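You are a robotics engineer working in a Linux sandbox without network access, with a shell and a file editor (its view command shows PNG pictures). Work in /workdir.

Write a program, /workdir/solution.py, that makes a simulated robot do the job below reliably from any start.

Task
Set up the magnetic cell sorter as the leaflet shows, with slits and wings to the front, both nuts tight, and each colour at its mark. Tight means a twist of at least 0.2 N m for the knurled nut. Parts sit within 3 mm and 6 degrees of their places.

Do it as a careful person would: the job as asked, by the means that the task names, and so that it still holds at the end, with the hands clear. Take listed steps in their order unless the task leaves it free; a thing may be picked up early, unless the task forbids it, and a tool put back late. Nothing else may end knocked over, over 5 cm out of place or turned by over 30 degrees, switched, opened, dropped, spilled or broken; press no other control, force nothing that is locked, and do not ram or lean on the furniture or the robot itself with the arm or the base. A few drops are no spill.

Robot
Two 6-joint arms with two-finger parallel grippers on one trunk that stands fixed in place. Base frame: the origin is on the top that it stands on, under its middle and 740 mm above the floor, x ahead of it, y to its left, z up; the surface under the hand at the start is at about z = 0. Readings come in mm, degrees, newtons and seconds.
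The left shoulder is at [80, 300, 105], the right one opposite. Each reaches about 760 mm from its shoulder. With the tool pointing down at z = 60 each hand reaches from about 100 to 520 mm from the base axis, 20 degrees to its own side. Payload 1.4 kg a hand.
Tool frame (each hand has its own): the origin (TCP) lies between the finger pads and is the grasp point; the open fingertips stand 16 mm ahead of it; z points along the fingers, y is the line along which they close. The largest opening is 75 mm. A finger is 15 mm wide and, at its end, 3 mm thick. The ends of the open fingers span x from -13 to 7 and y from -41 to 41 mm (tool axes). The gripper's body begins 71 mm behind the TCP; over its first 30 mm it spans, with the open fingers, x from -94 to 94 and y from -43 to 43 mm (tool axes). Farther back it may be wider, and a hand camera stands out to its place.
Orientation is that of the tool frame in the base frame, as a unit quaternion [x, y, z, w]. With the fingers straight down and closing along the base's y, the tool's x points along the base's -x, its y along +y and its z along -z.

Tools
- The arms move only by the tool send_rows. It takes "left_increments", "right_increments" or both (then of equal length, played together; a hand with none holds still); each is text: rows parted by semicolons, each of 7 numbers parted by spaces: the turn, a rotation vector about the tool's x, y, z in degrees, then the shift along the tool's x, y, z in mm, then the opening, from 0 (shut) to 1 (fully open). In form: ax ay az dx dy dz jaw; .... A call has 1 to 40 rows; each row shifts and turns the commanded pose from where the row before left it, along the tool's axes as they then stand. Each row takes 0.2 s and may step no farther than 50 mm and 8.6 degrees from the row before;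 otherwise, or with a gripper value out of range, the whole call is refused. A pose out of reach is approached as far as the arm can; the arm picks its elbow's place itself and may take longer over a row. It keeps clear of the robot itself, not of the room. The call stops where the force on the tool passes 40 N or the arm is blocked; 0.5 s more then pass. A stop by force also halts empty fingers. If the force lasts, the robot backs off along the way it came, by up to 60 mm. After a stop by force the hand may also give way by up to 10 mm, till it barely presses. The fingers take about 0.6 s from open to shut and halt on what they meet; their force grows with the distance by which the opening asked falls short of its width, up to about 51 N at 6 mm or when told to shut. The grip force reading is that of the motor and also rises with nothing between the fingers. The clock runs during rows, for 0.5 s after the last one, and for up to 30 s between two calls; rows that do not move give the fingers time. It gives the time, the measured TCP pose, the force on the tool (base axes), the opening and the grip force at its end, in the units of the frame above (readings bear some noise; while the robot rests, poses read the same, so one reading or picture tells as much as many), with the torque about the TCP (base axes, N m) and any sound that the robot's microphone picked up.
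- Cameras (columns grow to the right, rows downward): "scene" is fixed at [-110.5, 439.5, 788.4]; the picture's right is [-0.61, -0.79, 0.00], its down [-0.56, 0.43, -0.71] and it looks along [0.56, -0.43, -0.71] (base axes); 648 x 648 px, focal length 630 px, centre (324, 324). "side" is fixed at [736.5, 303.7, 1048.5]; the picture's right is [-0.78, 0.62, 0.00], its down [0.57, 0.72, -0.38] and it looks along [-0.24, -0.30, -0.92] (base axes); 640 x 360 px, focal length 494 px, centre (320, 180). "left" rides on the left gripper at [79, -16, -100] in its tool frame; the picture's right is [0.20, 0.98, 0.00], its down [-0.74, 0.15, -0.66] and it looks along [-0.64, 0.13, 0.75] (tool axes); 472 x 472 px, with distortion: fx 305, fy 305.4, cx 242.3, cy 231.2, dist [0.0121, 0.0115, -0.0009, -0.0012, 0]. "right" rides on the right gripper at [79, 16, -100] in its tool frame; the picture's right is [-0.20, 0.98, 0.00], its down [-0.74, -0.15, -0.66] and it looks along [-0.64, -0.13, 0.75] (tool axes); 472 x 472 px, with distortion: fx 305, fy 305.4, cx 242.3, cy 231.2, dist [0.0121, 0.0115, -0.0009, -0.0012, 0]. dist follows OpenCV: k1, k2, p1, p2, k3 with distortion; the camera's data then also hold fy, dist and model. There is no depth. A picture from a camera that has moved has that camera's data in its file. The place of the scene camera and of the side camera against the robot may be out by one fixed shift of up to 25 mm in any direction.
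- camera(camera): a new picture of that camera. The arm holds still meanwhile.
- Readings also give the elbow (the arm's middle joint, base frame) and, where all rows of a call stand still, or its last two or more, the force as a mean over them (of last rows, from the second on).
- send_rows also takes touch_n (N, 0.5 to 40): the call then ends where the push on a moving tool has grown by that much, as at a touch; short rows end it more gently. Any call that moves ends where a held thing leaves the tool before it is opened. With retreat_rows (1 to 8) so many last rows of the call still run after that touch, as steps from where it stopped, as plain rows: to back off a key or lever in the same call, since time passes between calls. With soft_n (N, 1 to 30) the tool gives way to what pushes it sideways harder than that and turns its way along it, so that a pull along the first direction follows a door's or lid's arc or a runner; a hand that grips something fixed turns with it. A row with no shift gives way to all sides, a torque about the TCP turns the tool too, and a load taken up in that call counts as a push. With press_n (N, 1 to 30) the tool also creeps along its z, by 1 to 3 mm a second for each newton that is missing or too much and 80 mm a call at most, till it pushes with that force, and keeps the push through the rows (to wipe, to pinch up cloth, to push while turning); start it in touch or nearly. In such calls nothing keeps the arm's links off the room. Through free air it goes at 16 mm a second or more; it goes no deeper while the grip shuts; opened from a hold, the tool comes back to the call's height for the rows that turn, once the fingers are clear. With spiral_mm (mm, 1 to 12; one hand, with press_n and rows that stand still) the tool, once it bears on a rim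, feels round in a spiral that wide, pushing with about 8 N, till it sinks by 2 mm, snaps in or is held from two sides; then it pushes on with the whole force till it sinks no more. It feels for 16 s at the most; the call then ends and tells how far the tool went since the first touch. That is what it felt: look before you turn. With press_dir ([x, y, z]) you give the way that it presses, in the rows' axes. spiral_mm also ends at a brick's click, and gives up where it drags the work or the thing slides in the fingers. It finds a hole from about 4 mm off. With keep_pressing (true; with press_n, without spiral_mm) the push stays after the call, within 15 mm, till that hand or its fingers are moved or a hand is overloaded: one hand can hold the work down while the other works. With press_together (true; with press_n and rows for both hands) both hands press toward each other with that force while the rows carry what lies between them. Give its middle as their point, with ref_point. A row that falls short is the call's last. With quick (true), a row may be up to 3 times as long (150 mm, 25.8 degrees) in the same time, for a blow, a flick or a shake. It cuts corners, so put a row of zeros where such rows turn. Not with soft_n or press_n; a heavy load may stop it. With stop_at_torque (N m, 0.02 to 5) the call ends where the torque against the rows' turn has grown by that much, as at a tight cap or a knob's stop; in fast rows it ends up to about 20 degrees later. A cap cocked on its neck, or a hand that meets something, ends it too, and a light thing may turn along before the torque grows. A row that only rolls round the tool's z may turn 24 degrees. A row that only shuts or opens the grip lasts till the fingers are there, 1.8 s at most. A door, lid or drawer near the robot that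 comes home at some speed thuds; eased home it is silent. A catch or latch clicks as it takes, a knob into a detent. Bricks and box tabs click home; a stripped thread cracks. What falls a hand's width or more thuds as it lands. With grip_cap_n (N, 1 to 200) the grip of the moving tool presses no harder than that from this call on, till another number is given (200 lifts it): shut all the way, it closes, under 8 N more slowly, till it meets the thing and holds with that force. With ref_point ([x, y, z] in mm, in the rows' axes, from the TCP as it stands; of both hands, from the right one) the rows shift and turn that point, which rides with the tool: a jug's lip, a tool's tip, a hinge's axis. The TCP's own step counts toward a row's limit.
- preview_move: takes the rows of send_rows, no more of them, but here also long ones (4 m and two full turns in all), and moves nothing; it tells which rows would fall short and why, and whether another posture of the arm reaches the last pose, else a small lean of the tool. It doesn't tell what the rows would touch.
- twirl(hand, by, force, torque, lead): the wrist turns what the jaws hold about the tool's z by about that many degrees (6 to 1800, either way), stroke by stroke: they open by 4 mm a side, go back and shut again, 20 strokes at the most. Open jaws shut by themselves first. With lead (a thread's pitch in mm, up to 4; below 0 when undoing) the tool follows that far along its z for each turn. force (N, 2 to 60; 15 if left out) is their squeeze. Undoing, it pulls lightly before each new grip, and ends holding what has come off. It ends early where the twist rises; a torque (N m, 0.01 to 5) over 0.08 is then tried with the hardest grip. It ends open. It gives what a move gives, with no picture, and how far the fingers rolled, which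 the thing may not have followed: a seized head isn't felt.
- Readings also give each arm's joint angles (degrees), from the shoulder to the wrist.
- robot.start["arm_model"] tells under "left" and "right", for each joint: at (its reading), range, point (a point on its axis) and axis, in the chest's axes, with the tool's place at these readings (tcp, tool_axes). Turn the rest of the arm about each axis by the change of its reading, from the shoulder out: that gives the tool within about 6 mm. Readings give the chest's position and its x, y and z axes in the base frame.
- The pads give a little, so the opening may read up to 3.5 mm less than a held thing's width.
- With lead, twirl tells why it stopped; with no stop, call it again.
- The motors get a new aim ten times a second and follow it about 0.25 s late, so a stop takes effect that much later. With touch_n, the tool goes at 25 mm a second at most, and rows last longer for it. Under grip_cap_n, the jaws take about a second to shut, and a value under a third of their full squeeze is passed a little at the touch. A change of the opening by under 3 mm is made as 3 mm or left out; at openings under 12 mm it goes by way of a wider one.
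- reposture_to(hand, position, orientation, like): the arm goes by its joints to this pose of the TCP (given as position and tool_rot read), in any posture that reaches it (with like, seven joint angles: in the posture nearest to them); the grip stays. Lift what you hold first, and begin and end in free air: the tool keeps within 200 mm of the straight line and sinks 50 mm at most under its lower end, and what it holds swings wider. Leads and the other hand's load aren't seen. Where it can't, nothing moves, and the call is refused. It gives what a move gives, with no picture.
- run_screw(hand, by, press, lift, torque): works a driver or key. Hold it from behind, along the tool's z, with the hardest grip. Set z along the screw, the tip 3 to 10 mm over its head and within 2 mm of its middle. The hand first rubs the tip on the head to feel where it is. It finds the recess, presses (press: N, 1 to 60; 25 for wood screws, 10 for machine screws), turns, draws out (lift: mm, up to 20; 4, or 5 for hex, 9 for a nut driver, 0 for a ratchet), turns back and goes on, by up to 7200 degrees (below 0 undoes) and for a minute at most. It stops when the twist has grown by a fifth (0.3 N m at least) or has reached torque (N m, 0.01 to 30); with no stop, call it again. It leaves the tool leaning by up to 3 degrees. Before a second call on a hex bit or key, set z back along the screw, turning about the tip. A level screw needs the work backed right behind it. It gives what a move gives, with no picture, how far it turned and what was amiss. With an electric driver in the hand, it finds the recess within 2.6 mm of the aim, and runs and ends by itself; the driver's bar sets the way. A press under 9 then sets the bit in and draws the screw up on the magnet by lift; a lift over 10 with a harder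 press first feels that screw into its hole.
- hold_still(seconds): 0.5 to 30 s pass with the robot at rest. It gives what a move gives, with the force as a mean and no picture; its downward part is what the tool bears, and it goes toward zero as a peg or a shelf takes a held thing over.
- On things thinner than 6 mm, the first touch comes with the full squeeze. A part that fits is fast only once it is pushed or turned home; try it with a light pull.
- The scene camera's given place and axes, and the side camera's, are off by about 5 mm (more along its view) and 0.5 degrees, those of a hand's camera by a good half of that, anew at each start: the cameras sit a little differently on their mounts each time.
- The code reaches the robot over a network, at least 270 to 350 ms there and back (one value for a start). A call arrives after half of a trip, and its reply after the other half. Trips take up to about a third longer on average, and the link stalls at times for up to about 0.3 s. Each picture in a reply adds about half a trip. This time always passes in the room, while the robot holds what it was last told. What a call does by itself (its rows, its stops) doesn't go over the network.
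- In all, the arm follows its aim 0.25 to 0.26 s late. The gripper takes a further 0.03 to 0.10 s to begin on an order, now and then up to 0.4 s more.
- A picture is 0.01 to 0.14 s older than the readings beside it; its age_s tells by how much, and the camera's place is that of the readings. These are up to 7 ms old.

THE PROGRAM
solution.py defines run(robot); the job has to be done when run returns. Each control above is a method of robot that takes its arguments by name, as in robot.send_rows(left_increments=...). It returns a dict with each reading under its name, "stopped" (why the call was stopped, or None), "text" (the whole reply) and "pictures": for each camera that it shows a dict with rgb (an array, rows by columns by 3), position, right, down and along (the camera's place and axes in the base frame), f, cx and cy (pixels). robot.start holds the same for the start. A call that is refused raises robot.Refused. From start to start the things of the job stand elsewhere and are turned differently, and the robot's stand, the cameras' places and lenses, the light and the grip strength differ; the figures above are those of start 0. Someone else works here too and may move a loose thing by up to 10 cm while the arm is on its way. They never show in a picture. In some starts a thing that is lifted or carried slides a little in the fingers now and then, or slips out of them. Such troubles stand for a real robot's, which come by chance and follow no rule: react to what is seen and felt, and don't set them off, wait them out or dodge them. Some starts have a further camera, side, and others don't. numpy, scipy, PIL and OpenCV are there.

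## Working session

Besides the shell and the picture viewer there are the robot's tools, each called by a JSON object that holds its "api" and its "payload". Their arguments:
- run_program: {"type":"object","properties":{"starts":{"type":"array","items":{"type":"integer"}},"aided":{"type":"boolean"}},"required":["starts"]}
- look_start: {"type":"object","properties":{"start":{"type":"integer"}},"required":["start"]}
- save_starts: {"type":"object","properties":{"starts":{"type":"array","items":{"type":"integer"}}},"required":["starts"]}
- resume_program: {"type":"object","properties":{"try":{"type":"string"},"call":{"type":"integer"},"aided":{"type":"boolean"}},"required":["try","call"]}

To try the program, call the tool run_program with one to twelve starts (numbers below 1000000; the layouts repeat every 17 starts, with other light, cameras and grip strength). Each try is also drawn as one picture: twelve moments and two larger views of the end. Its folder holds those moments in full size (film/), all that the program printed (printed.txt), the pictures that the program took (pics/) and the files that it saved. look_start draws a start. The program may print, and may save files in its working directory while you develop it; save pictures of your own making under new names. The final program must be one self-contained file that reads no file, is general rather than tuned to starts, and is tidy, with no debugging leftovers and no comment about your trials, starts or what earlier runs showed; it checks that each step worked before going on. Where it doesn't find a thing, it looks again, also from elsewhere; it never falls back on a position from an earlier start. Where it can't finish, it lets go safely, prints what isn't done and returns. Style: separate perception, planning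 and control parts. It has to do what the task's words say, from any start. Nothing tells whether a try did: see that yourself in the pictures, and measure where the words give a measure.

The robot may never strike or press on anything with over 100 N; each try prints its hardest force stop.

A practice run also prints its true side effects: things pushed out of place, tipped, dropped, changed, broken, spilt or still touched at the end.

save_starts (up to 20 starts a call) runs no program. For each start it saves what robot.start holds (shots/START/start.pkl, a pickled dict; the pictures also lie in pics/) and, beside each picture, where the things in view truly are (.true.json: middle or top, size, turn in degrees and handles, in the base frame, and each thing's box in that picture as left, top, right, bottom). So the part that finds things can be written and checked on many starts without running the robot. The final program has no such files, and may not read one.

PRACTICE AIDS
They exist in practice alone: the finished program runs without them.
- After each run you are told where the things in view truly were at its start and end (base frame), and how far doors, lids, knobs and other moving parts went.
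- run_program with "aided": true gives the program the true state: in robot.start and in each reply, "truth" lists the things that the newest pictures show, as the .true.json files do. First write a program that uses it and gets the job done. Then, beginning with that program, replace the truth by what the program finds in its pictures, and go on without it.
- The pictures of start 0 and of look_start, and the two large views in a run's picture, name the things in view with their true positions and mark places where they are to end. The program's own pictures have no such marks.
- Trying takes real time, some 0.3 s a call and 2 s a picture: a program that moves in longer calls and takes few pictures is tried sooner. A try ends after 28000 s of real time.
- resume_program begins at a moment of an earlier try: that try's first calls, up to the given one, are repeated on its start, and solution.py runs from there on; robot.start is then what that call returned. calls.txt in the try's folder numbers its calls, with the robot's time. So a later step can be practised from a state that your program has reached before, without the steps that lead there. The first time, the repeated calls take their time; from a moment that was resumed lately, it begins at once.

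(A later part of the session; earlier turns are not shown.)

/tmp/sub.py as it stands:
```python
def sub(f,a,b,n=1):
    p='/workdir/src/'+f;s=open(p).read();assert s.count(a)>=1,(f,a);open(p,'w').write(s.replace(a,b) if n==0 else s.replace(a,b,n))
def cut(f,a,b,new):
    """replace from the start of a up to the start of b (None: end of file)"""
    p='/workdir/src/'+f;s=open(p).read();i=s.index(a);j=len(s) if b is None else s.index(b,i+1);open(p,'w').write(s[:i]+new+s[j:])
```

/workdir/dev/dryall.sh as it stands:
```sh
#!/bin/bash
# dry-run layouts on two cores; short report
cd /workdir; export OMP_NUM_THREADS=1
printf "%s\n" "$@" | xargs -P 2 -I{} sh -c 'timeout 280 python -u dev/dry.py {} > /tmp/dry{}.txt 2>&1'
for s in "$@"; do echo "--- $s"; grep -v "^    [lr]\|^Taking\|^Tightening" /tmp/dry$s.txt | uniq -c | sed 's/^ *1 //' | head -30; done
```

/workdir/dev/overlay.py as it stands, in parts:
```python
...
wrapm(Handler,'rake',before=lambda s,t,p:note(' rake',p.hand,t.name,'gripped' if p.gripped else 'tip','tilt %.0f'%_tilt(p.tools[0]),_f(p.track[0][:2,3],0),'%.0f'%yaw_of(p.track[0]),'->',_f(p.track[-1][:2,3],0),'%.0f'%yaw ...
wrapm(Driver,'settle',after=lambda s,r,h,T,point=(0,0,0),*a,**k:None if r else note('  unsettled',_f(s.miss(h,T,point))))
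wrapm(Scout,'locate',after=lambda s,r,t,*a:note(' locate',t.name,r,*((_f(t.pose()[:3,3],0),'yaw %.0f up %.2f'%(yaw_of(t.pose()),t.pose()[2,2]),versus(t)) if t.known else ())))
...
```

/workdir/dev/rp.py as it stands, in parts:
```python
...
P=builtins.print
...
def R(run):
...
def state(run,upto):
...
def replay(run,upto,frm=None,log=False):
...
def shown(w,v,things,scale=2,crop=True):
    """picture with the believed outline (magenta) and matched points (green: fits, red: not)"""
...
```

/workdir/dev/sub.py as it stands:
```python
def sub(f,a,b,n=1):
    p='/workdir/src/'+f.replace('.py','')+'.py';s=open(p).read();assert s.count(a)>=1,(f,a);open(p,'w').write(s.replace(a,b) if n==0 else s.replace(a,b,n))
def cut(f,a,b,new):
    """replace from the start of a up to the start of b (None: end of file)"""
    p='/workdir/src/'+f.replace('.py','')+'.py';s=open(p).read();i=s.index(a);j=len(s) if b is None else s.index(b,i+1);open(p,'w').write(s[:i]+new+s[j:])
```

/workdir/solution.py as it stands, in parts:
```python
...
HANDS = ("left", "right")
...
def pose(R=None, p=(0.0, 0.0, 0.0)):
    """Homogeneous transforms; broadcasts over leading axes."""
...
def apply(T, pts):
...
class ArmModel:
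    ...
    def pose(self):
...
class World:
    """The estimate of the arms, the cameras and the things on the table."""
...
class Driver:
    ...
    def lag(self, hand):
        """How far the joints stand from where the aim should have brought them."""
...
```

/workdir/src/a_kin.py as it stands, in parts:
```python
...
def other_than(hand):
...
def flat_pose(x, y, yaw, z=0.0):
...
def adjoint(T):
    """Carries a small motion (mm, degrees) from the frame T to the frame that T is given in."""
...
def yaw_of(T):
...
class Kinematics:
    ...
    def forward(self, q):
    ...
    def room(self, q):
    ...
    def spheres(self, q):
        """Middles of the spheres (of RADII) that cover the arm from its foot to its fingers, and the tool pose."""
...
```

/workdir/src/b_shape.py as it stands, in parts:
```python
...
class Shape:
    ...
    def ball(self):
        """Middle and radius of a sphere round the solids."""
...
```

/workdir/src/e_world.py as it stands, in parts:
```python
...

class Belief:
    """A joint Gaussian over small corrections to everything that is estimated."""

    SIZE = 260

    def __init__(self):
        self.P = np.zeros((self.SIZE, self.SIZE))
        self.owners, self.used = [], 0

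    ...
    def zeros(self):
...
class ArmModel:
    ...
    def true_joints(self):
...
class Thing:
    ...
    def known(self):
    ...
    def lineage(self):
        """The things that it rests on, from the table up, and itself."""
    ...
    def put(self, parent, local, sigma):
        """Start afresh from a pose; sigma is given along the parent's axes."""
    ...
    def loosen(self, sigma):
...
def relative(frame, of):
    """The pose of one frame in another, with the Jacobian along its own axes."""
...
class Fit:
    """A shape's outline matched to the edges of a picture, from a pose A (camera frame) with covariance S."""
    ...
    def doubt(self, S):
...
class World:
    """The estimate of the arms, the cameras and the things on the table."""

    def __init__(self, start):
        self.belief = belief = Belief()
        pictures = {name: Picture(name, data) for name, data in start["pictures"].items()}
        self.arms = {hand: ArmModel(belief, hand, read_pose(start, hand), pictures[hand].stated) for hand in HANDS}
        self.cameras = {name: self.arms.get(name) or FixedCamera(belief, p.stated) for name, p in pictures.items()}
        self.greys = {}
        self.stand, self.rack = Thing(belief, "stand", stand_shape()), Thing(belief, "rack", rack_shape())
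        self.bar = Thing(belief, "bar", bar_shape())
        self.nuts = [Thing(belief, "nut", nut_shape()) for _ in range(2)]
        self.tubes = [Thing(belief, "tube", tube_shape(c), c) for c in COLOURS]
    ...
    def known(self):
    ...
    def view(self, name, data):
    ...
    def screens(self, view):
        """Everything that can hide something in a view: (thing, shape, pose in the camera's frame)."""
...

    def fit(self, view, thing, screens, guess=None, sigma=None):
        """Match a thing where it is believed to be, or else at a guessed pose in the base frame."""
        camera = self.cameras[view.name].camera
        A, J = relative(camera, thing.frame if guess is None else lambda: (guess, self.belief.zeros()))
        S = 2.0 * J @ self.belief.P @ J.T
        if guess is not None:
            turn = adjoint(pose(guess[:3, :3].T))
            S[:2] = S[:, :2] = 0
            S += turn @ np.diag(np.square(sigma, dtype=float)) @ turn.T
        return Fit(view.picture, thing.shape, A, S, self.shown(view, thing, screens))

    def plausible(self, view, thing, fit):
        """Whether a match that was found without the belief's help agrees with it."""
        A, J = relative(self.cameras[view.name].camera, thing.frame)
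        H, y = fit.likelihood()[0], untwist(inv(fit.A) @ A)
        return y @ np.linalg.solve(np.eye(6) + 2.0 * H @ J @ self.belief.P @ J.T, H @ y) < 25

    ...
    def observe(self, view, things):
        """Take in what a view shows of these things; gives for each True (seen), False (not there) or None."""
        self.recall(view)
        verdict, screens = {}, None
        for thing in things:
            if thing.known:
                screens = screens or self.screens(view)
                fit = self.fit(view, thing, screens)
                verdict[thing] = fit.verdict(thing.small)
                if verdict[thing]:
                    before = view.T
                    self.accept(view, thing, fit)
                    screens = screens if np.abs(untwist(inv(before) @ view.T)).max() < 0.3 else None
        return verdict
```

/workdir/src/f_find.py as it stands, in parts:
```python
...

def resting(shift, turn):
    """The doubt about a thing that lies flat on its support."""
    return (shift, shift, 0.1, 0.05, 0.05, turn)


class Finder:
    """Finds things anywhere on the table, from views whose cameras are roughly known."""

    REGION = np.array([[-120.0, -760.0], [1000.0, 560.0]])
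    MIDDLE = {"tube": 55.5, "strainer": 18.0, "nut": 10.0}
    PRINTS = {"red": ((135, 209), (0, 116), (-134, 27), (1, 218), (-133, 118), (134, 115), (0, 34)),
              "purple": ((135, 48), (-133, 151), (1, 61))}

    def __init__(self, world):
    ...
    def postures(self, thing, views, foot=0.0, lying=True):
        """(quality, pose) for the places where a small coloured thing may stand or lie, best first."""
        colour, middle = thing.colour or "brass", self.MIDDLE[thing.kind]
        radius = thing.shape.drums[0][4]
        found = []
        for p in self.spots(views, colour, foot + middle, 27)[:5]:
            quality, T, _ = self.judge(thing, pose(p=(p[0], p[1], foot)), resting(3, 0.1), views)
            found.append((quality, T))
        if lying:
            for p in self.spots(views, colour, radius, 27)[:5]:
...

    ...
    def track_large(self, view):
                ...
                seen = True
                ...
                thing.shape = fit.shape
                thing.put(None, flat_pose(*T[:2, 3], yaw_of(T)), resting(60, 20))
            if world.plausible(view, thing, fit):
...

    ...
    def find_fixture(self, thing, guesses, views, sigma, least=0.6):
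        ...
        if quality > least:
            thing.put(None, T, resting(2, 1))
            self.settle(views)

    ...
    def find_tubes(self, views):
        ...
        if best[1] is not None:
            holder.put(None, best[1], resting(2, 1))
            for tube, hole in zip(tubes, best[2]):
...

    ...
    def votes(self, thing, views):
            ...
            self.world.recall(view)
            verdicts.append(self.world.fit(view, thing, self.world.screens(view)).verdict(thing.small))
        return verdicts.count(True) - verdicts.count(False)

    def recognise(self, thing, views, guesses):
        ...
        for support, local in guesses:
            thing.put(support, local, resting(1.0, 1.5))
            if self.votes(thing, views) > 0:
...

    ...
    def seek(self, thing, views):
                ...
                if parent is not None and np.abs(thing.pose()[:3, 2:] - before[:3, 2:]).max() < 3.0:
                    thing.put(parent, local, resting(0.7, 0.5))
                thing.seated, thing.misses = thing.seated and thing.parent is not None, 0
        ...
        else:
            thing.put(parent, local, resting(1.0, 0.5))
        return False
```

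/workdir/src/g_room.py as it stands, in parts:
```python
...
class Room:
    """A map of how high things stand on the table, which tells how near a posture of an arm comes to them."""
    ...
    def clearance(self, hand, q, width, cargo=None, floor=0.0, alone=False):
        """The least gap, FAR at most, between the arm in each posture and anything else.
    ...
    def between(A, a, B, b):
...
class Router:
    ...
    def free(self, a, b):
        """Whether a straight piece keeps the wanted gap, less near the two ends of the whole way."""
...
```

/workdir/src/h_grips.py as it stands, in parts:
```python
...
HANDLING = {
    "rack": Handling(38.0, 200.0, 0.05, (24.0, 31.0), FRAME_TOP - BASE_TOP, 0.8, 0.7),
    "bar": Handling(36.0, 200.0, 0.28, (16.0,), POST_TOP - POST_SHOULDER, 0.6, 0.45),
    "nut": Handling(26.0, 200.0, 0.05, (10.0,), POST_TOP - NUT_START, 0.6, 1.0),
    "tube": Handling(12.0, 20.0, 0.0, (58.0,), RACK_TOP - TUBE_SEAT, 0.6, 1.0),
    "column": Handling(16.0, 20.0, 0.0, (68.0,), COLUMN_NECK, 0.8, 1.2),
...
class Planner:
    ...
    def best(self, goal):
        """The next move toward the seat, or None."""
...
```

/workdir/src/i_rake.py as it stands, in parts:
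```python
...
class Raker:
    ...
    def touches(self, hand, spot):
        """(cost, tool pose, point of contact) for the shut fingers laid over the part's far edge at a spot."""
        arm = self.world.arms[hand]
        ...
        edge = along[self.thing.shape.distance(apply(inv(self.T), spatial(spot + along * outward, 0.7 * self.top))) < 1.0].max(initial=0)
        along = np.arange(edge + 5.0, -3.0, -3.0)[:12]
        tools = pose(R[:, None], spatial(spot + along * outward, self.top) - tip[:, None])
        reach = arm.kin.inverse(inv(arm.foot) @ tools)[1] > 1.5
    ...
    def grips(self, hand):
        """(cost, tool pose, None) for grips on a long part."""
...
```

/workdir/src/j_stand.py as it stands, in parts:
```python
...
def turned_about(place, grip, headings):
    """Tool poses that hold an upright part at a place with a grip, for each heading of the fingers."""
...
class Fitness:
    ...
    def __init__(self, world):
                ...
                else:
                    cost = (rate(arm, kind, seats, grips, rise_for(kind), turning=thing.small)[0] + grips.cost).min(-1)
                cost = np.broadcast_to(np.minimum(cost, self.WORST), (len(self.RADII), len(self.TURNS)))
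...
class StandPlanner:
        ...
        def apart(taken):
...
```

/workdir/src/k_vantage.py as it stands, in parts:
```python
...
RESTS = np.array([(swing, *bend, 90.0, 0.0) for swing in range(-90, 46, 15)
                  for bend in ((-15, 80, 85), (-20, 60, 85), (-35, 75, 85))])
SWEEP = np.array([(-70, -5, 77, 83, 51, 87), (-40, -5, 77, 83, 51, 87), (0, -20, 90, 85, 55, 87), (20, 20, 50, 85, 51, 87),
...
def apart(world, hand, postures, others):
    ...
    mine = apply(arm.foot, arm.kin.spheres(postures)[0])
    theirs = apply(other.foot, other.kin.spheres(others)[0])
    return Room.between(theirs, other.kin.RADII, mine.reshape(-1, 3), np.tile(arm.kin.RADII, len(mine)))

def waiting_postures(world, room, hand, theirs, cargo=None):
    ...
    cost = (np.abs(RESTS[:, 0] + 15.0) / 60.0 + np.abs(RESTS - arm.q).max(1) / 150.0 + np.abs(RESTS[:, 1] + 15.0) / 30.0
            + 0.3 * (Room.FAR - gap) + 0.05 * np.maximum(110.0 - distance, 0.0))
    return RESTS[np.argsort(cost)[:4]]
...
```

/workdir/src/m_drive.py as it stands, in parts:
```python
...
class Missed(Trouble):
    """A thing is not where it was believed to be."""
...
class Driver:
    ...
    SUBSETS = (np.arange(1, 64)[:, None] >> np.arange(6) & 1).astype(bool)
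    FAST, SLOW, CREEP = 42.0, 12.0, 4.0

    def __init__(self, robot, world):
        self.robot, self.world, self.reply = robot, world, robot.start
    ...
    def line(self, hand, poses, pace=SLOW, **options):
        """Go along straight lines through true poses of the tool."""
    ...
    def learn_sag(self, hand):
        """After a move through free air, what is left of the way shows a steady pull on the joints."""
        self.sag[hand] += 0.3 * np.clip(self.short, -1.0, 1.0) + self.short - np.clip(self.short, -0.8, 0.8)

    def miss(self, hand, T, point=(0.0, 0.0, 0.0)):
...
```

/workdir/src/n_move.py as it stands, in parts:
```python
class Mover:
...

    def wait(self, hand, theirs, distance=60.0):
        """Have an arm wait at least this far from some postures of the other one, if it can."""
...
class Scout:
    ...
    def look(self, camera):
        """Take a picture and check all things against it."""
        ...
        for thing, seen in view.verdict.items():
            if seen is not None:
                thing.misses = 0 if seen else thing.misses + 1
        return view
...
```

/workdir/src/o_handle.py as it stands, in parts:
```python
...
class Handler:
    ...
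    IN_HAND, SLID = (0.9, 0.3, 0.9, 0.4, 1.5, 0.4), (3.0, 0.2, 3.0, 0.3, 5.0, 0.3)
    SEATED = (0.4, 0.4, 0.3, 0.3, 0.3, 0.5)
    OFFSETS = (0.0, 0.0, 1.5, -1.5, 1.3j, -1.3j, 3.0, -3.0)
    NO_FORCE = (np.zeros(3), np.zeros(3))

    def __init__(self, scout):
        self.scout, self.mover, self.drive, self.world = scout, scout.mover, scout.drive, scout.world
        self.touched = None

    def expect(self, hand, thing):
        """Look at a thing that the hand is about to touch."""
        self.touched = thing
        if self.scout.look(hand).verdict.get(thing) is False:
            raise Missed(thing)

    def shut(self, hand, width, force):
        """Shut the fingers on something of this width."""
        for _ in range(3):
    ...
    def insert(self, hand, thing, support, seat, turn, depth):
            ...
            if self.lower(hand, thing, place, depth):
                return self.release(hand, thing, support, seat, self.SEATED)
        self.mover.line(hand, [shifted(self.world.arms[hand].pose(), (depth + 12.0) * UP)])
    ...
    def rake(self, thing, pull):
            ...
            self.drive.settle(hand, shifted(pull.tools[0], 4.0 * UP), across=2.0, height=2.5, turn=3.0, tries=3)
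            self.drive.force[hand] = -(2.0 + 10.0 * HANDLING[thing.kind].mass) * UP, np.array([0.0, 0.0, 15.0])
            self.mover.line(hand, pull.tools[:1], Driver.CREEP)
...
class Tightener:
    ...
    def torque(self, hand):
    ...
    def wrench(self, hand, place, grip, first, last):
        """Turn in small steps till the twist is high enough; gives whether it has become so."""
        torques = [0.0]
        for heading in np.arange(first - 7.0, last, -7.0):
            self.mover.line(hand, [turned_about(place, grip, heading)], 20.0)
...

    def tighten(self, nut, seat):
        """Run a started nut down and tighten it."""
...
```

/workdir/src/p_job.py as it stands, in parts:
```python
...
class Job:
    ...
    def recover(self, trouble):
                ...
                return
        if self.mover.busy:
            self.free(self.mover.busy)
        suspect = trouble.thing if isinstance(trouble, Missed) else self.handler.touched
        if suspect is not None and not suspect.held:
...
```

View /tmp/a.png

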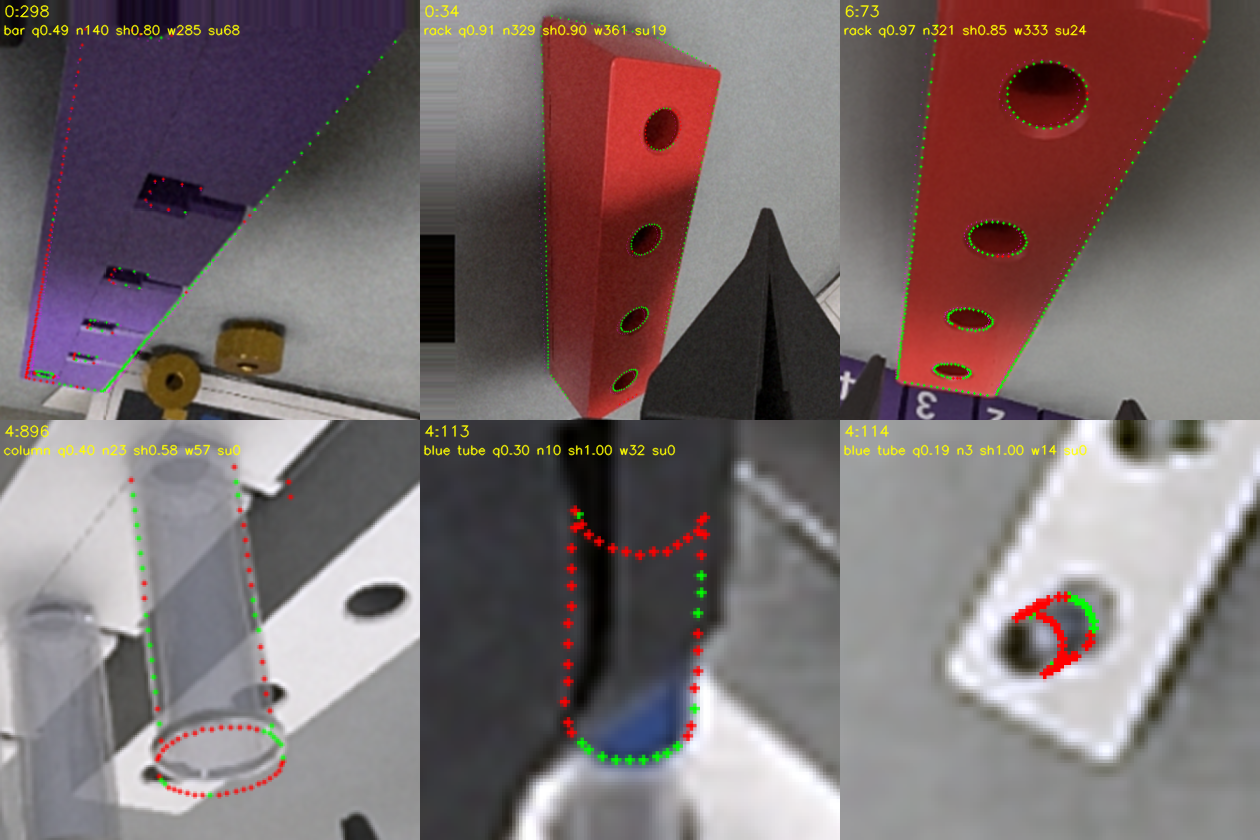

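```bash
cd /workdir && ls -l --time-style=full-iso runs/020_start4/{solution.py,st32.pkl,log.txt,film.png} | cut -c30-; cat > /tmp/a.py <<'E'
exec(open('/workdir/dev/rp.py').read())
for run,n in (('020_start4',896),('020_start6',820)):
    w=state(run,n)[1].world
    for t in (w.stand,w.column_holder,w.tube_holder,w.spare_holder,w.strainers[2],w.columns[0],w.columns[3]):
        P(t.name,'z %.2f'%t.local[2,3],'tilt',np.degrees(t.local[2,:2]),'sig',np.sqrt(np.diag(w.belief.P[t.block,t.block])))
S=[];_acc=World.accept
def acc(s,v,t,f):
    if isinstance(t,Thing) and not hasattr(v,'first'): v.first=1;S.append((v.name in HANDS,f.surprise))
    _acc(s,v,t,f)
World.accept=acc
replay('020_start6',820,32);S=np.array(S);P(np.percentile(S[S[:,0]>0,1],[25,50,75,90,97]))
for k in range(67,75):
    j=replay('020_start0',k);a=j.world.arms['right'];P(k,apply(a.pose(),(0,0,15.3)),a.q,'lag',j.drive.lag('right'),'sag',j.drive.sag['right'])
E
OMP_NUM_THREADS=1 python /tmp/a.py 2>&1 | grep -v Trouble | cut -c1-220
```

```text
442 1970-01-01 00:00:00.000000000 +0000 runs/020_start4/film.png
133 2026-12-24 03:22:59.436282890 +0000 runs/020_start4/log.txt
550 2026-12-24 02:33:36.793238597 +0000 runs/020_start4/solution.py
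757 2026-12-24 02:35:14.101118865 +0000 runs/020_start4/st32.pkl
stand z 0.46 tilt [ 0.14 -0.15] sig [0.77 0.65 0.07 0.02 0.02 0.11]
column holder z 1.54 tilt [ 0.03 -0.07] sig [0.62 0.7  0.06 0.05 0.03 0.12]
tube holder z 1.05 tilt [-0.1  -0.01] sig [0.65 0.7  0.06 0.04 0.03 0.11]
spare holder z 1.70 tilt [-0.04  0.1 ] sig [0.64 0.68 0.06 0.04 0.03 0.12]
blue strainer z 0.92 tilt [ 0.01 -0.01] sig [0.7  0.67 0.07 0.05 0.05 3.  ]
column z 4.97 tilt [ 0.17 -0.5 ] sig [0.15 0.16 0.09 0.13 0.12 0.55]
column z 5.06 tilt [ 0.17 -0.28] sig [0.11 0.15 0.08 0.11 0.09 0.26]
stand z 0.72 tilt [ 0.06 -0.03] sig [1.56 1.32 0.07 0.02 0.02 0.2 ]
column holder z 0.71 tilt [-0.06 -0.04] sig [1.43 1.31 0.08 0.05 0.04 0.2 ]
tube holder z 0.21 tilt [ 0.02 -0.03] sig [1.49 1.33 0.08 0.05 0.04 0.2 ]
spare holder z 1.33 tilt [0.07 0.02] sig [1.42 1.29 0.07 0.05 0.04 0.2 ]
blue strainer z 0.71 tilt [0.01 0.01] sig [1.59 1.26 0.08 0.05 0.05 3.  ]
column z -15.22 tilt [-0.48 -0.28] sig [0.23 0.16 0.21 0.14 0.18 0.44]
column z -14.75 tilt [ 0.35 -0.27] sig [0.35 0.24 0.28 0.22 0.25 0.5 ]
[ 1.32  2.42  4.45  8.62 11.97]
Traceback (most recent call last):
  File "/tmp/a.py", line 13, in <module>
    j=replay('020_start0',k);a=j.world.arms['right'];P(k,apply(a.pose(),(0,0,15.3)),a.q,'lag',j.drive.lag('right'),'sag',j.drive.sag['right'])
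  File "<string>", line 49, in replay
  File "/workdir/src/p_job.py", line 247, in work
    if not self.step():
           ~~~~~~~~~^^
  File "/workdir/dev/overlay.py", line 48, in g
    r=f(s,*a,**k)
  File "/workdir/src/p_job.py", line 214, in step
    self.find(thing)
    ~~~~~~~~~^^^^^^^
  File "/workdir/src/p_job.py", line 168, in find
    if not self.scout.locate(thing, near, guesses):
           ~~~~~~~~~~~~~~~~~^^^^^^^^^^^^^^^^^^^^^^
  File "/workdir/dev/overlay.py", line 48, in g
    r=f(s,*a,**k)
  File "/workdir/src/n_move.py", line 170, in locate
    for batch in self.tour(thing.middle() if thing.known else near):
                 ~~~~~~~~~^^^^^^^^^^^^^^^^^^^^^^^^^^^^^^^^^^^^^^^^^
  File "/workdir/src/n_move.py", line 144, in tour
    yield [self.look(name) for name in self.fixed] + list(self.round_about(point, 230.0, 2))
           ~~~~~~~~~^^^^^^
  File "/workdir/dev/overlay.py", line 48, in g
    r=f(s,*a,**k)
  File "/workdir/src/n_move.py", line 114, in look
    view.verdict = self.world.observe(view, self.world.things)
                   ~~~~~~~~~~~~~~~~~~^^^^^^^^^^^^^^^^^^^^^^^^^
  File "/workdir/src/e_world.py", line 490, in observe
    self.accept(view, thing, fit)
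    ~~~~~~~~~~~^^^^^^^^^^^^^^^^^^
  File "/tmp/a.py", line 8, in acc
    if isinstance(t,Thing) and not hasattr(v,'first'): v.first=1;S.append((v.name in HANDS,f.surprise))
                                                                 ^^^^^^^^
AttributeError: 'numpy.ndarray' object has no attribute 'append'
```

```bash
cd /workdir && cat > /tmp/a.py <<'E'
exec(open('/workdir/dev/rp.py').read())
for k in list(range(66,75))+list(range(83,90)):
    j=replay('020_start0',k);a=j.world.arms['right'];P(k,apply(a.pose(),(0,0,15.3)).round(1),a.q.round(1),'lag',j.drive.lag('right').round(1),'sag',j.drive.sag['right'].round(1))
j=replay('020_start6',826);w=j.world;P(apart(w,'right',w.arms['right'].true_joints()[None],w.arms['left'].true_joints()))
E
OMP_NUM_THREADS=1 python /tmp/a.py 2>&1 | grep -v Trouble | cut -c1-220; grep unsettled runs/020_start[46]/log.txt | cut -d: -f2 | sed 's/  unsettled//' | paste - - - | column -t -s$'\t'; grep -B1 "lower False" runs/020_start[046]/log.txt | grep -v "^--" | cut -c15-150
```

```text
66 [ 728.8 -116.5   54.5] [ 21.4  68.9  27.8  37.4 125.9  72.5] lag [-0.3 -0.   0.1 -0.3  0.6  0.2] sag [ 0.   0.1  2.7 -1.4  0.1  0.1]
67 [ 726.  -120.6   20.2] [ 21.1  67.2  38.6  29.3 125.8  72.4] lag [-0.3  1.5 -3.4  1.6  0.4  0.1] sag [ 0.   0.1  2.7 -1.4  0.1  0.1]
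68 [ 729.2 -121.9   19.5] [ 21.2  67.   40.1  26.8 126.6  72.2] lag [-0.1  0.2 -1.2  0.4  0.3 -0.5] sag [ 0.   0.1  2.3 -1.2  0.1  0. ]
69 [ 730.3 -120.9   18.7] [ 21.5  66.5  41.7  24.8 126.4  72.2] lag [-0.2 -0.7 -1.3  1.6 -0.7 -0.8] sag [-0.   0.1  2.  -0.8  0.   0. ]
70 [ 730.  -120.7   18.1] [ 21.5  66.6  41.7  24.9 126.4  72.3] lag [-0.  -1.2 -3.1 -2.8  0.8 -0.2] sag [-0.   0.1  2.  -0.4  0.  -0.1]
71 [ 720.5 -120.2    7.4] [ 21.2  67.6  39.4  30.  125.3  72.1] lag [-0.   1.8 -4.3  1.3  0.2  0.5] sag [-0.   0.1  2.  -0.4  0.  -0.1]
72 [ 686.8 -122.3    8.3] [ 22.9  56.1  61.7  19.8 127.2  74.1] lag [ 0.4 -0.1  0.6  3.8 -0.9 -0.4] sag [-0.   0.1  2.  -0.4  0.  -0.1]
73 [ 688.3 -121.9    7.1] [ 22.8  55.9  63.1  17.5 127.3  74.3] lag [ 0.   0.2 -1.5  2.3 -0.1 -0.2] sag [-0.   0.1  2.  -0.4  0.  -0.1]
74 [ 682.  -124.1   30.4] [ 22.8  54.2  59.3  25.2 127.2  74.2] lag [-0.  -1.6 -2.4  0.9 -0.   0.1] sag [-0.   0.1  2.  -0.4  0.  -0.1]
83 [ 662.7 -143.8   17.4] [ 17.4  61.5  38.8  45.6  93.3 -28.1] lag [-0.1  0.3 -2.7  2.1 -0.7 -0.1] sag [ 0.   0.   0.1 -0.  -0.1  0. ]
84 [ 661.4 -144.8   15.9] [ 17.6  61.3  39.5  45.4  93.4 -28. ] lag [-0.1 -1.  -0.5  0.9 -0.8 -0.1] sag [-0.  -0.  -0.   0.1 -0.1 -0. ]
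85 [ 660.5 -143.1   18.2] [ 17.6  60.7  40.1  45.2  92.8 -28.1] lag [-0.  -0.8 -0.5  0.2 -0.4  0.1] sag [-0.  -0.1 -0.2  0.1 -0.1 -0. ]
86 [ 661.6 -143.2   19.2] [ 17.6  60.5  40.6  44.6  92.9 -28.3] lag [-0.  -1.8 -1.1 -3.4  0.6 -0.9] sag [-0.  -0.1 -0.3  0.2 -0.1 -0. ]
87 [ 651.8 -144.7   10.9] [ 17.7  62.1  38.   48.8  92.8 -28. ] lag [-0.   0.7 -1.6 -0.9  0.6 -0.1] sag [-0.  -0.1 -0.3  0.2 -0.1 -0. ]
88 [ 615.8 -139.3    5.1] [ 19.4  49.8  62.1  36.9  93.4 -26.4] lag [ 0.4 -0.9  1.5  1.   0.4  0.6] sag [-0.  -0.1 -0.3  0.2 -0.1 -0. ]
89 [ 616.6 -138.5    7.1] [ 19.3  50.   61.5  37.3  93.4 -26.4] lag [ 0.1 -0.1  0.6 -0.3  0.   0. ] sag [-0.  -0.1 -0.3  0.2 -0.1 -0. ]
19.43403780939282
0/log.txt-[227 446s]   look left seen 7 missed [] | blue tube True err(10 2 1) stand True err(10 1 0) yaw 0 (19.8 0.0 56.5)
0/log.txt:[234 456s]   lower False (-1.3 -1.6 29.5 -0.3 0.1 -0.2) F (2 -0 2) q (27 25 77 61 81 -30)
4/log.txt-[241 521s]   unsettled (-0.9 1.0 0.6 -0.0 -0.6 -0.3)
4/log.txt:[242 523s]   lower False (2.2 0.2 5.0 -0.4 -0.4 0.2) F (-2 0 6) q (13 7 119 25 112 31)
4/log.txt-[246 530s]   look left seen 3 missed [] | rack True err(-0 -0 -0) yaw 180 stand True err(0 -0 0) yaw 0 (16.3 0.3 24.8)
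4/log.txt:[250 540s]   lower False (1.9 1.5 5.6 -0.2 0.1 0.0) F (-3 1 8) q (13 7 118 26 111 31)
4/log.txt-[279 585s]   unsettled (-1.7 0.6 -1.5 -0.3 -0.1 -1.0)
4/log.txt:[280 588s]   lower False (1.8 3.6 31.2 0.6 0.1 0.1) F (4 1 4) q (6 17 90 47 106 25)
6/log.txt-[224 398s]   unsettled (0.2 0.0 0.4 -0.1 -0.6 -0.3)
6/log.txt:[225 400s]   lower False (-0.3 0.2 41.3 -0.1 0.1 0.2) F (0 -3 -0) q (-4 -20 118 42 67 -29)
6/log.txt-[229 406s]   look left seen 8 missed [] | bar True err(-3 2 -0) yaw 1 stand True err(-2 3 1) yaw 1 (-1.7 0.3 30.1)
6/log.txt:[237 419s]   lower False (-0.5 0.3 40.0 0.2 0.0 0.1) F (1 -1 -2) q (-4 -20 118 41 68 -29)
6/log.txt-[758 1363s]   look right seen 6 missed [] | column True err(-4 3 0) yaw 3 stand True err(-3 4 1) yaw 1 (22.7 -0.2 71.6)
6/log.txt:[766 1376s]   lower False (0.3 0.5 14.1 0.3 0.7 -0.0) F (1 0 2) q (3 -8 98 71 88 -16)
6/log.txt-[770 1383s]   look left seen 14 missed [] | column True err(-5 4 0) yaw 4 stand True err(-3 4 1) yaw 1 (22.3 -0.2 72.2)
6/log.txt:[781 1401s]   lower False (-0.4 0.9 13.8 0.3 0.8 -0.1) F (3 -1 4) q (3 -8 98 71 88 -16)bash: column: command not found
```

```bash
cd /workdir && cat > /tmp/a.py <<'E'
exec(open('/workdir/dev/rp.py').read())
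j=replay('020_start6',826);w=j.world;th=w.arms['right'].true_joints()[None];room=Room(w)
Q=np.array([(s,*b,90,0) for s in (-45,-30,-15,0,30,60) for b in ((-15,80,85),(-20,60,85),(-35,75,85),(-8,40,85),(-12,30,70))],float)
g=room.clearance('left',Q,75,alone=True);d=apart(w,'right',th,Q)
for k in range(0,30,5): P(Q[k,0],'gap',g[k:k+5].round(),'apart',d[k:k+5].round())
P(w.arms['left'].kin.forward(Q[15:20])[:,:3,3].round());P(w.ground[:,:2].round().tolist())
E
OMP_NUM_THREADS=1 python /tmp/a.py 2>&1 | grep -v Trouble | cut -c1-420
```

```text
-45.0 gap [-109.  -68.  -33.  -94.  -50.] apart [93. 93. 93. 93. 93.]
-30.0 gap [-70. -40. -61. -58. -25.] apart [89. 89. 89. 89. 89.]
-15.0 gap [-20. -21. -79. -13.   3.] apart [66. 86. 86. 86. 86.]
0.0 gap [ 16. -25. -85.  20.  -1.] apart [23. 85. 85. 85. 85.]
30.0 gap [ 15. -26. -84.  20.  -2.] apart [ 7. 86. 86. 86. 86.]
60.0 gap [ 15. -26. -85.  20.  -3.] apart [-8. 92. 92. 92. 92.]
[[290. 300. 288.]
 [273. 300. 405.]
 [212. 300. 374.]
 [316. 300. 458.]
 [285. 300. 579.]]
[[-55.0, 300.0], [-55.0, -300.0], [-40.0, -358.0], [2.0, -400.0], [60.0, -415.0], [948.0, -358.0], [950.0, -357.0], [952.0, -356.0], [953.0, -353.0], [945.0, 274.0], [944.0, 276.0], [942.0, 278.0], [940.0, 279.0], [440.0, 385.0], [60.0, 415.0], [3.0, 400.0], [-40.0, 358.0]]
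```

```bash
cd /workdir && python - <<'E' && dev/build.sh
exec(open('/workdir/dev/sub.py').read())
sub('j_stand','turning=thing.small)[0] + grips.cost).min(-1)','turning=thing.small)[0] + grips.cost).min(-1, initial=np.inf)')
# pinned to the table
cut('f_find','def resting(','class Finder','')
sub('e_world','''class Belief:''','''SEATED = (0.4, 0.4, 0.3, 0.3, 0.3, 0.5)


def resting(shift, turn):
    """The doubt about a thing that lies flat on the table."""
    return (shift, shift, 0.02, 0.01, 0.01, turn)


def levelled(T, z=0.0):
    return flat_pose(*T[:2, 3], yaw_of(T), z)


class Belief:''')
sub('o_handle','''    SEATED = (0.4, 0.4, 0.3, 0.3, 0.3, 0.5)
''','')
sub('o_handle','self.SEATED','SEATED',0)
sub('f_find','flat_pose(*T[:2, 3], yaw_of(T))','levelled(T)',0)
sub('f_find','found.append((quality, T))','found.append((quality, levelled(T, foot)))')
sub('f_find','''            thing.put(None, T, resting(2, 1))''','''            thing.put(None, levelled(T), resting(2, 1))''')
sub('f_find','holder.put(None, best[1], resting(2, 1))','holder.put(None, levelled(best[1]), resting(2, 1))')
sub('f_find','thing.put(support, local, resting(1.0, 1.5))','thing.put(support, local, SEATED if support else resting(2.0, 2.0))')
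sub('f_find','thing.put(parent, local, resting(0.7, 0.5))','thing.put(parent, local, SEATED)')
sub('f_find','thing.put(parent, local, resting(1.0, 0.5))','thing.put(parent, local, SEATED if parent else resting(1.0, 0.5))')
sub('f_find','''            verdicts.append(self.world.fit(view, thing, self.world.screens(view)).verdict(thing.small))''',
'''            verdicts.append(self.world.verdict(view, thing, self.world.fit(view, thing, self.world.screens(view))))''')
cut('e_world','    def fit(self, view, thing, screens, guess','    def plausible','''    def fit(self, view, thing, screens, guess=None, sigma=np.zeros(6)):
        """Match a thing where it is believed to be, or else at a guessed pose in the base frame; sigma adds to the doubt."""
        camera = self.cameras[view.name].camera
        A, J = relative(camera, thing.frame if guess is None else lambda: (guess, self.belief.zeros()))
        S = 2.0 * J @ self.belief.P @ J.T
        if guess is not None:
            S[:2] = S[:, :2] = 0
        turn = adjoint(pose((view.T @ A)[:3, :3].T))
        return Fit(view.picture, thing.shape, A, S + turn @ np.diag(np.square(sigma, dtype=float)) @ turn.T,
                   self.shown(view, thing, screens))

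    def verdict(self, view, thing, fit):
        """As the fit's own verdict, but a match with a like thing that is known to be there does not count."""
        middle = apply(view.T @ fit.A, thing.shape.ball()[0])
        if any(t is not thing and t.name == thing.name and np.linalg.norm(t.middle() - middle) < 12.0 for t in self.known()):
            return False
        return fit.verdict(thing.small)

    def follow(self, view, thing, screens):
        """Match a thing where it is believed to be, or a little off that where it shows clearly that it was nudged."""
        fit = self.fit(view, thing, screens)
        if view.name in HANDS and thing.parent is None and fit.share > 0.3 and (fit.quality < 0.7 or fit.surprise > 14.0):
            wide = self.fit(view, thing, screens, sigma=self.NUDGE)
            if self.verdict(view, thing, wide) and wide.quality > max(0.7, fit.quality + (0.15 if fit.surprise < 14.0 else -0.05)):
                thing.loosen(self.NUDGE)
                return wide
        return fit

''')
sub('e_world','''    """The estimate of the arms, the cameras and the things on the table."""
''','''    """The estimate of the arms, the cameras and the things on the table."""

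    NUDGE = resting(3.0, 2.0)
''')
sub('e_world','''                fit = self.fit(view, thing, screens)
                verdict[thing] = fit.verdict(thing.small)
''','''                fit = self.follow(view, thing, screens)
                verdict[thing] = self.verdict(view, thing, fit)
''')
sub('o_handle','''        self.touched = thing
        if self.scout.look(hand).verdict.get(thing) is False:
            raise Missed(thing)
''','''        self.touched = thing
        thing.loosen(SEATED if thing.parent else resting(0.5, 0.3))
        witness = thing.lineage()[0] if thing.kind == "column" else thing
        if self.scout.look(hand).verdict.get(witness) is False:
            raise Missed(witness)
''')
sub('n_move','''            if seen is not None:
''','''            if seen or (seen is False and (camera in HANDS or not thing.small)):
''')
# raking
sub('i_rake','''        along = np.arange(edge + 5.0, -3.0, -3.0)[:12]
''','''        edge = -1.0 if self.thing.small else edge
        along = np.arange(edge + 5.0, -3.0, -3.0)[:12]
''')
sub('i_rake','''for the shut fingers laid over the part's far edge at a spot."""''','''for the shut fingers laid over a long part's far edge, or on a small one's middle."""''')
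sub('o_handle','-(2.0 + 10.0 * HANDLING[thing.kind].mass)','-(2.0 + 7.0 * HANDLING[thing.kind].mass)')
# the idle arm
sub('k_vantage','((-15, 80, 85), (-20, 60, 85), (-35, 75, 85))','((-15, 80, 85), (-8, 42, 85), (-20, 60, 85))')
sub('k_vantage','''    theirs = apply(other.foot, other.kin.spheres(others)[0])
    return Room.between(theirs, other.kin.RADII, mine''','''    theirs = apply(other.foot, other.kin.spheres(others)[0])[..., 4:, :]
    return Room.between(theirs, other.kin.RADII[4:], mine''')
sub('k_vantage','np.maximum(110.0 - distance, 0.0)','np.maximum(140.0 - distance, 0.0)')
sub('n_move','def wait(self, hand, theirs, distance=60.0)','def wait(self, hand, theirs, distance=100.0)')
sub('p_job','''        if self.mover.busy:
            self.free(self.mover.busy)
''','''        hand = self.mover.busy
        if hand:
            self.mover.wait(other_than(hand), self.world.arms[hand].true_joints()[None])
            self.free(hand)
''')
sub('m_drive','''        self.sag[hand] += 0.3 * np.clip(self.short, -1.0, 1.0) + self.short - np.clip(self.short, -0.8, 0.8)
''','''        if self.world.arms[hand].q[2] > self.STRETCHED:
            self.sag[hand] += 0.3 * np.clip(self.short, -1.0, 1.0) + self.short - np.clip(self.short, -0.8, 0.8)
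''')
sub('m_drive','''    FAST, SLOW, CREEP = 42.0, 12.0, 4.0
''','''    FAST, SLOW, CREEP = 42.0, 12.0, 4.0
    STRETCHED = 40.0
''')
cut('o_handle','''        torques = [0.0]
''','    def tighten','''        torques, heading = [0.0], first
        while heading > last + 3.0:
            heading = max(heading - (7.0 if torques[-1] > 0.18 else 16.0), last)
            self.mover.line(hand, [turned_about(place, grip, heading)], 20.0)
            torques.append(self.torque(hand))
            if np.mean(torques[-2:]) > self.TORQUE or (len(torques) > 6 and min(torques[-6:]) > self.LEAST_TORQUE):
                return True
        return False

''')
E
grep -h "nut True\|nut None\|nut False\|wrench" runs/020_start6/log.txt | sed -n '4,24p' | sed 's/.*| //; s/stand.*yaw [-0-9]* //' | tr '\n' ';' | cut -c1-900; echo; python - <<'E'
exec(open('/workdir/dev/rp.py').read())
L=R('020_start4');P([round(L[k][2]['right_torque'][2],2) for k in range(625,664) if 'right_torque' in L[k][2]]);P([round(L[k][2]['right_torque'][2],2) for k in range(860,891) if 'right_torque' in L[k][2]])
E
dev/dryall.sh 6 13
```

```text
built
nut True err(-292 -132 149) (-97.7 10.4 148.7);nut True err(-2 3 0) (-97.6 10.4 148.6);nut True err(-2 3 1) (-97.6 10.4 148.1);nut True err(-2 3 0) (-97.5 10.4 147.7);nut True err(-2 3 1) (-97.5 10.5 147.2);nut True err(-2 3 0) (-97.5 10.5 146.8);nut True err(-2 3 1) (-97.4 10.5 146.3);nut True err(-2 3 0) (-97.4 10.5 145.7);nut True err(-2 3 1) (-97.4 10.5 145.4);nut True err(-2 3 1) (-97.4 10.5 144.9);nut True err(-2 3 1) (-97.4 10.5 144.4);nut True err(-2 3 1) (-97.4 10.5 143.9);nut True err(-2 3 1) (-97.4 10.5 143.5);nut True err(-2 3 1) (-97.4 10.5 142.9);nut None err(-2 3 2) (-97.4 10.5 142.9);nut True err(-2 3 1) (-97.3 10.5 142.1);[411 764s]   wrench True 0.54;nut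 True err(-2 3 1) (-97.3 10.6 142.1);nut True err(-2 4 -0) (760.1 -89.0 -0.0);nut None err(-27 6 -0) (620.6 -78.2 -0.1);nut True err(-3 3 -0) (645.3 -81.4 -0.1);

[0.02, 0.0, -0.03, -0.01, 0.11, 0.09, 0.03, 0.05, 0.01, 0.05, 0.12, 0.1, 0.09, 0.14, 0.1, 0.16, 0.11, 0.05, 0.07, -0.04, -0.01, -0.04, 0.02, 0.0, -0.02, 0.07, 0.08, 0.07, 0.05, 0.21, 0.18, 0.25, 0.36, 0.46, 0.4, 0.38, 0.55, 0.73]
[-0.01, 0.07, 0.04, 0.05, 0.06, 0.03, 0.07, 0.08, 0.11, 0.11, 0.08, 0.1, 0.04, 0.03, 0.05, 0.07, 0.09, 0.26, 0.17, 0.25, -0.05, -0.05, -0.05, -0.02, -0.06, -0.04, -0.04, 0.43, 0.65, 0.53]
--- 6
      2 Moving the stand.
Laying the rack down for another grip.
Laying the bar down for another grip.
   no way right [ 35.  49.  54.  57. 103.  32.] [ 35. -18. 107.  70. 102.  29.] other [  0. -15.  80.  82.  90.   1.] gaps 4.0 9.5 
     from hand 29.0 at [-87. -51. -90.]/[538. -71. 167.] limb 4.0 floor 32.0 other 341.4 own 228.6 fence 90.0 
     to hand 29.0 at [-87. -51. -90.]/[ 302. -226.  305.] limb 20.0 floor 170.5 other 406.5 own 103.5 fence 19.0
   no way right [ 35.  49.  54.  57. 103.  32.] [ 35. -18. 107.  70. 102.  29.] other [  0. -15.  80.  82.  90.   1.] gaps 4.0 9.5 
     from hand 29.0 at [-87. -51. -90.]/[538. -71. 167.] limb 4.0 floor 32.0 other 341.4 own 228.6 fence 90.0 
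     to hand 29.0 at [-87. -51. -90.]/[ 302. -226.  305.] limb 20.0 floor 170.5 other 406.5 own 103.5 fence 19.0
Trouble: there is no free way.
   no way right [ 35.  52.  37.  71. 103.  32.] [ 35. -18. 107.  70. 102.  29.] other [  0. -15.  80.  82.  90.   1.] gaps 4.0 9.5 
     from hand 29.0 at [-87. -51. -90.]/[538. -71. 217.] limb 4.0 floor 82.0 other 345.5 own 200.3 fence 90.0 
     to hand 29.0 at [-87. -51. -90.]/[ 302. -226.  305.] limb 20.0 floor 170.5 other 406.5 own 103.5 fence 19.0
   no way right [ 35.  52.  37.  71. 103.  32.] [ 35. -18. 107.  70. 102.  29.] other [  0. -15.  80.  82.  90.   1.] gaps 4.0 9.5 
     from hand 29.0 at [-87. -51. -90.]/[538. -71. 217.] limb 4.0 floor 82.0 other 345.5 own 200.3 fence 90.0 
     to hand 29.0 at [-87. -51. -90.]/[ 302. -226.  305.] limb 20.0 floor 170.5 other 406.5 own 103.5 fence 19.0
Trouble: there is no free way.
   no way right [ 35.  52.  37.  71. 103.  32.] [ 35. -18. 107.  70. 102.  29.] other [  0. -15.  80.  82.  90.   1.] gaps 4.0 9.5 
     from hand 29.0 at [-87. -51. -90.]/[538. -71. 217.] limb 4.0 floor 82.0 other 345.5 own 200.3 fence 90.0 
     to hand 29.0 at [-87. -51. -90.]/[ 302. -226.  305.] limb 20.0 floor 170.5 other 406.5 own 103.5 fence 19.0
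   no way right [ 35.  52.  37.  71. 103.  32.] [ 35. -18. 107.  70. 102.  29.] other [  0. -15.  80.  82.  90.   1.] gaps 4.0 9.5 
     from hand 29.0 at [-87. -51. -90.]/[538. -71. 217.] limb 4.0 floor 82.0 other 345.5 own 200.3 fence 90.0 
     to hand 29.0 at [-87. -51. -90.]/[ 302. -226.  305.] limb 20.0 floor 170.5 other 406.5 own 103.5 fence 19.0
Trouble: there is no free way.
   no way right [ 35.  52.  37.  71. 103.  32.] [ 35. -18. 107.  70. 102.  29.] other [  0. -15.  80.  82.  90.   1.] gaps 4.0 9.5 
     from hand 29.0 at [-87. -51. -90.]/[538. -71. 217.] limb 4.0 floor 82.0 other 345.5 own 200.3 fence 90.0 
     to hand 29.0 at [-87. -51. -90.]/[ 302. -226.  305.] limb 20.0 floor 170.5 other 406.5 own 103.5 fence 19.0
   no way right [ 35.  52.  37.  71. 103.  32.] [ 35. -18. 107.  70. 102.  29.] other [  0. -15.  80.  82.  90.   1.] gaps 4.0 9.5 
     from hand 29.0 at [-87. -51. -90.]/[538. -71. 217.] limb 4.0 floor 82.0 other 345.5 own 200.3 fence 90.0 
     to hand 29.0 at [-87. -51. -90.]/[ 302. -226.  305.] limb 20.0 floor 170.5 other 406.5 own 103.5 fence 19.0
--- 13
Laying the bar down for another grip.
   stroke right 136.0 tilt 47
   stroke right 124.0 tilt 30
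The sorter is set up.
== layout 13 robot time 876 cpu 16
```

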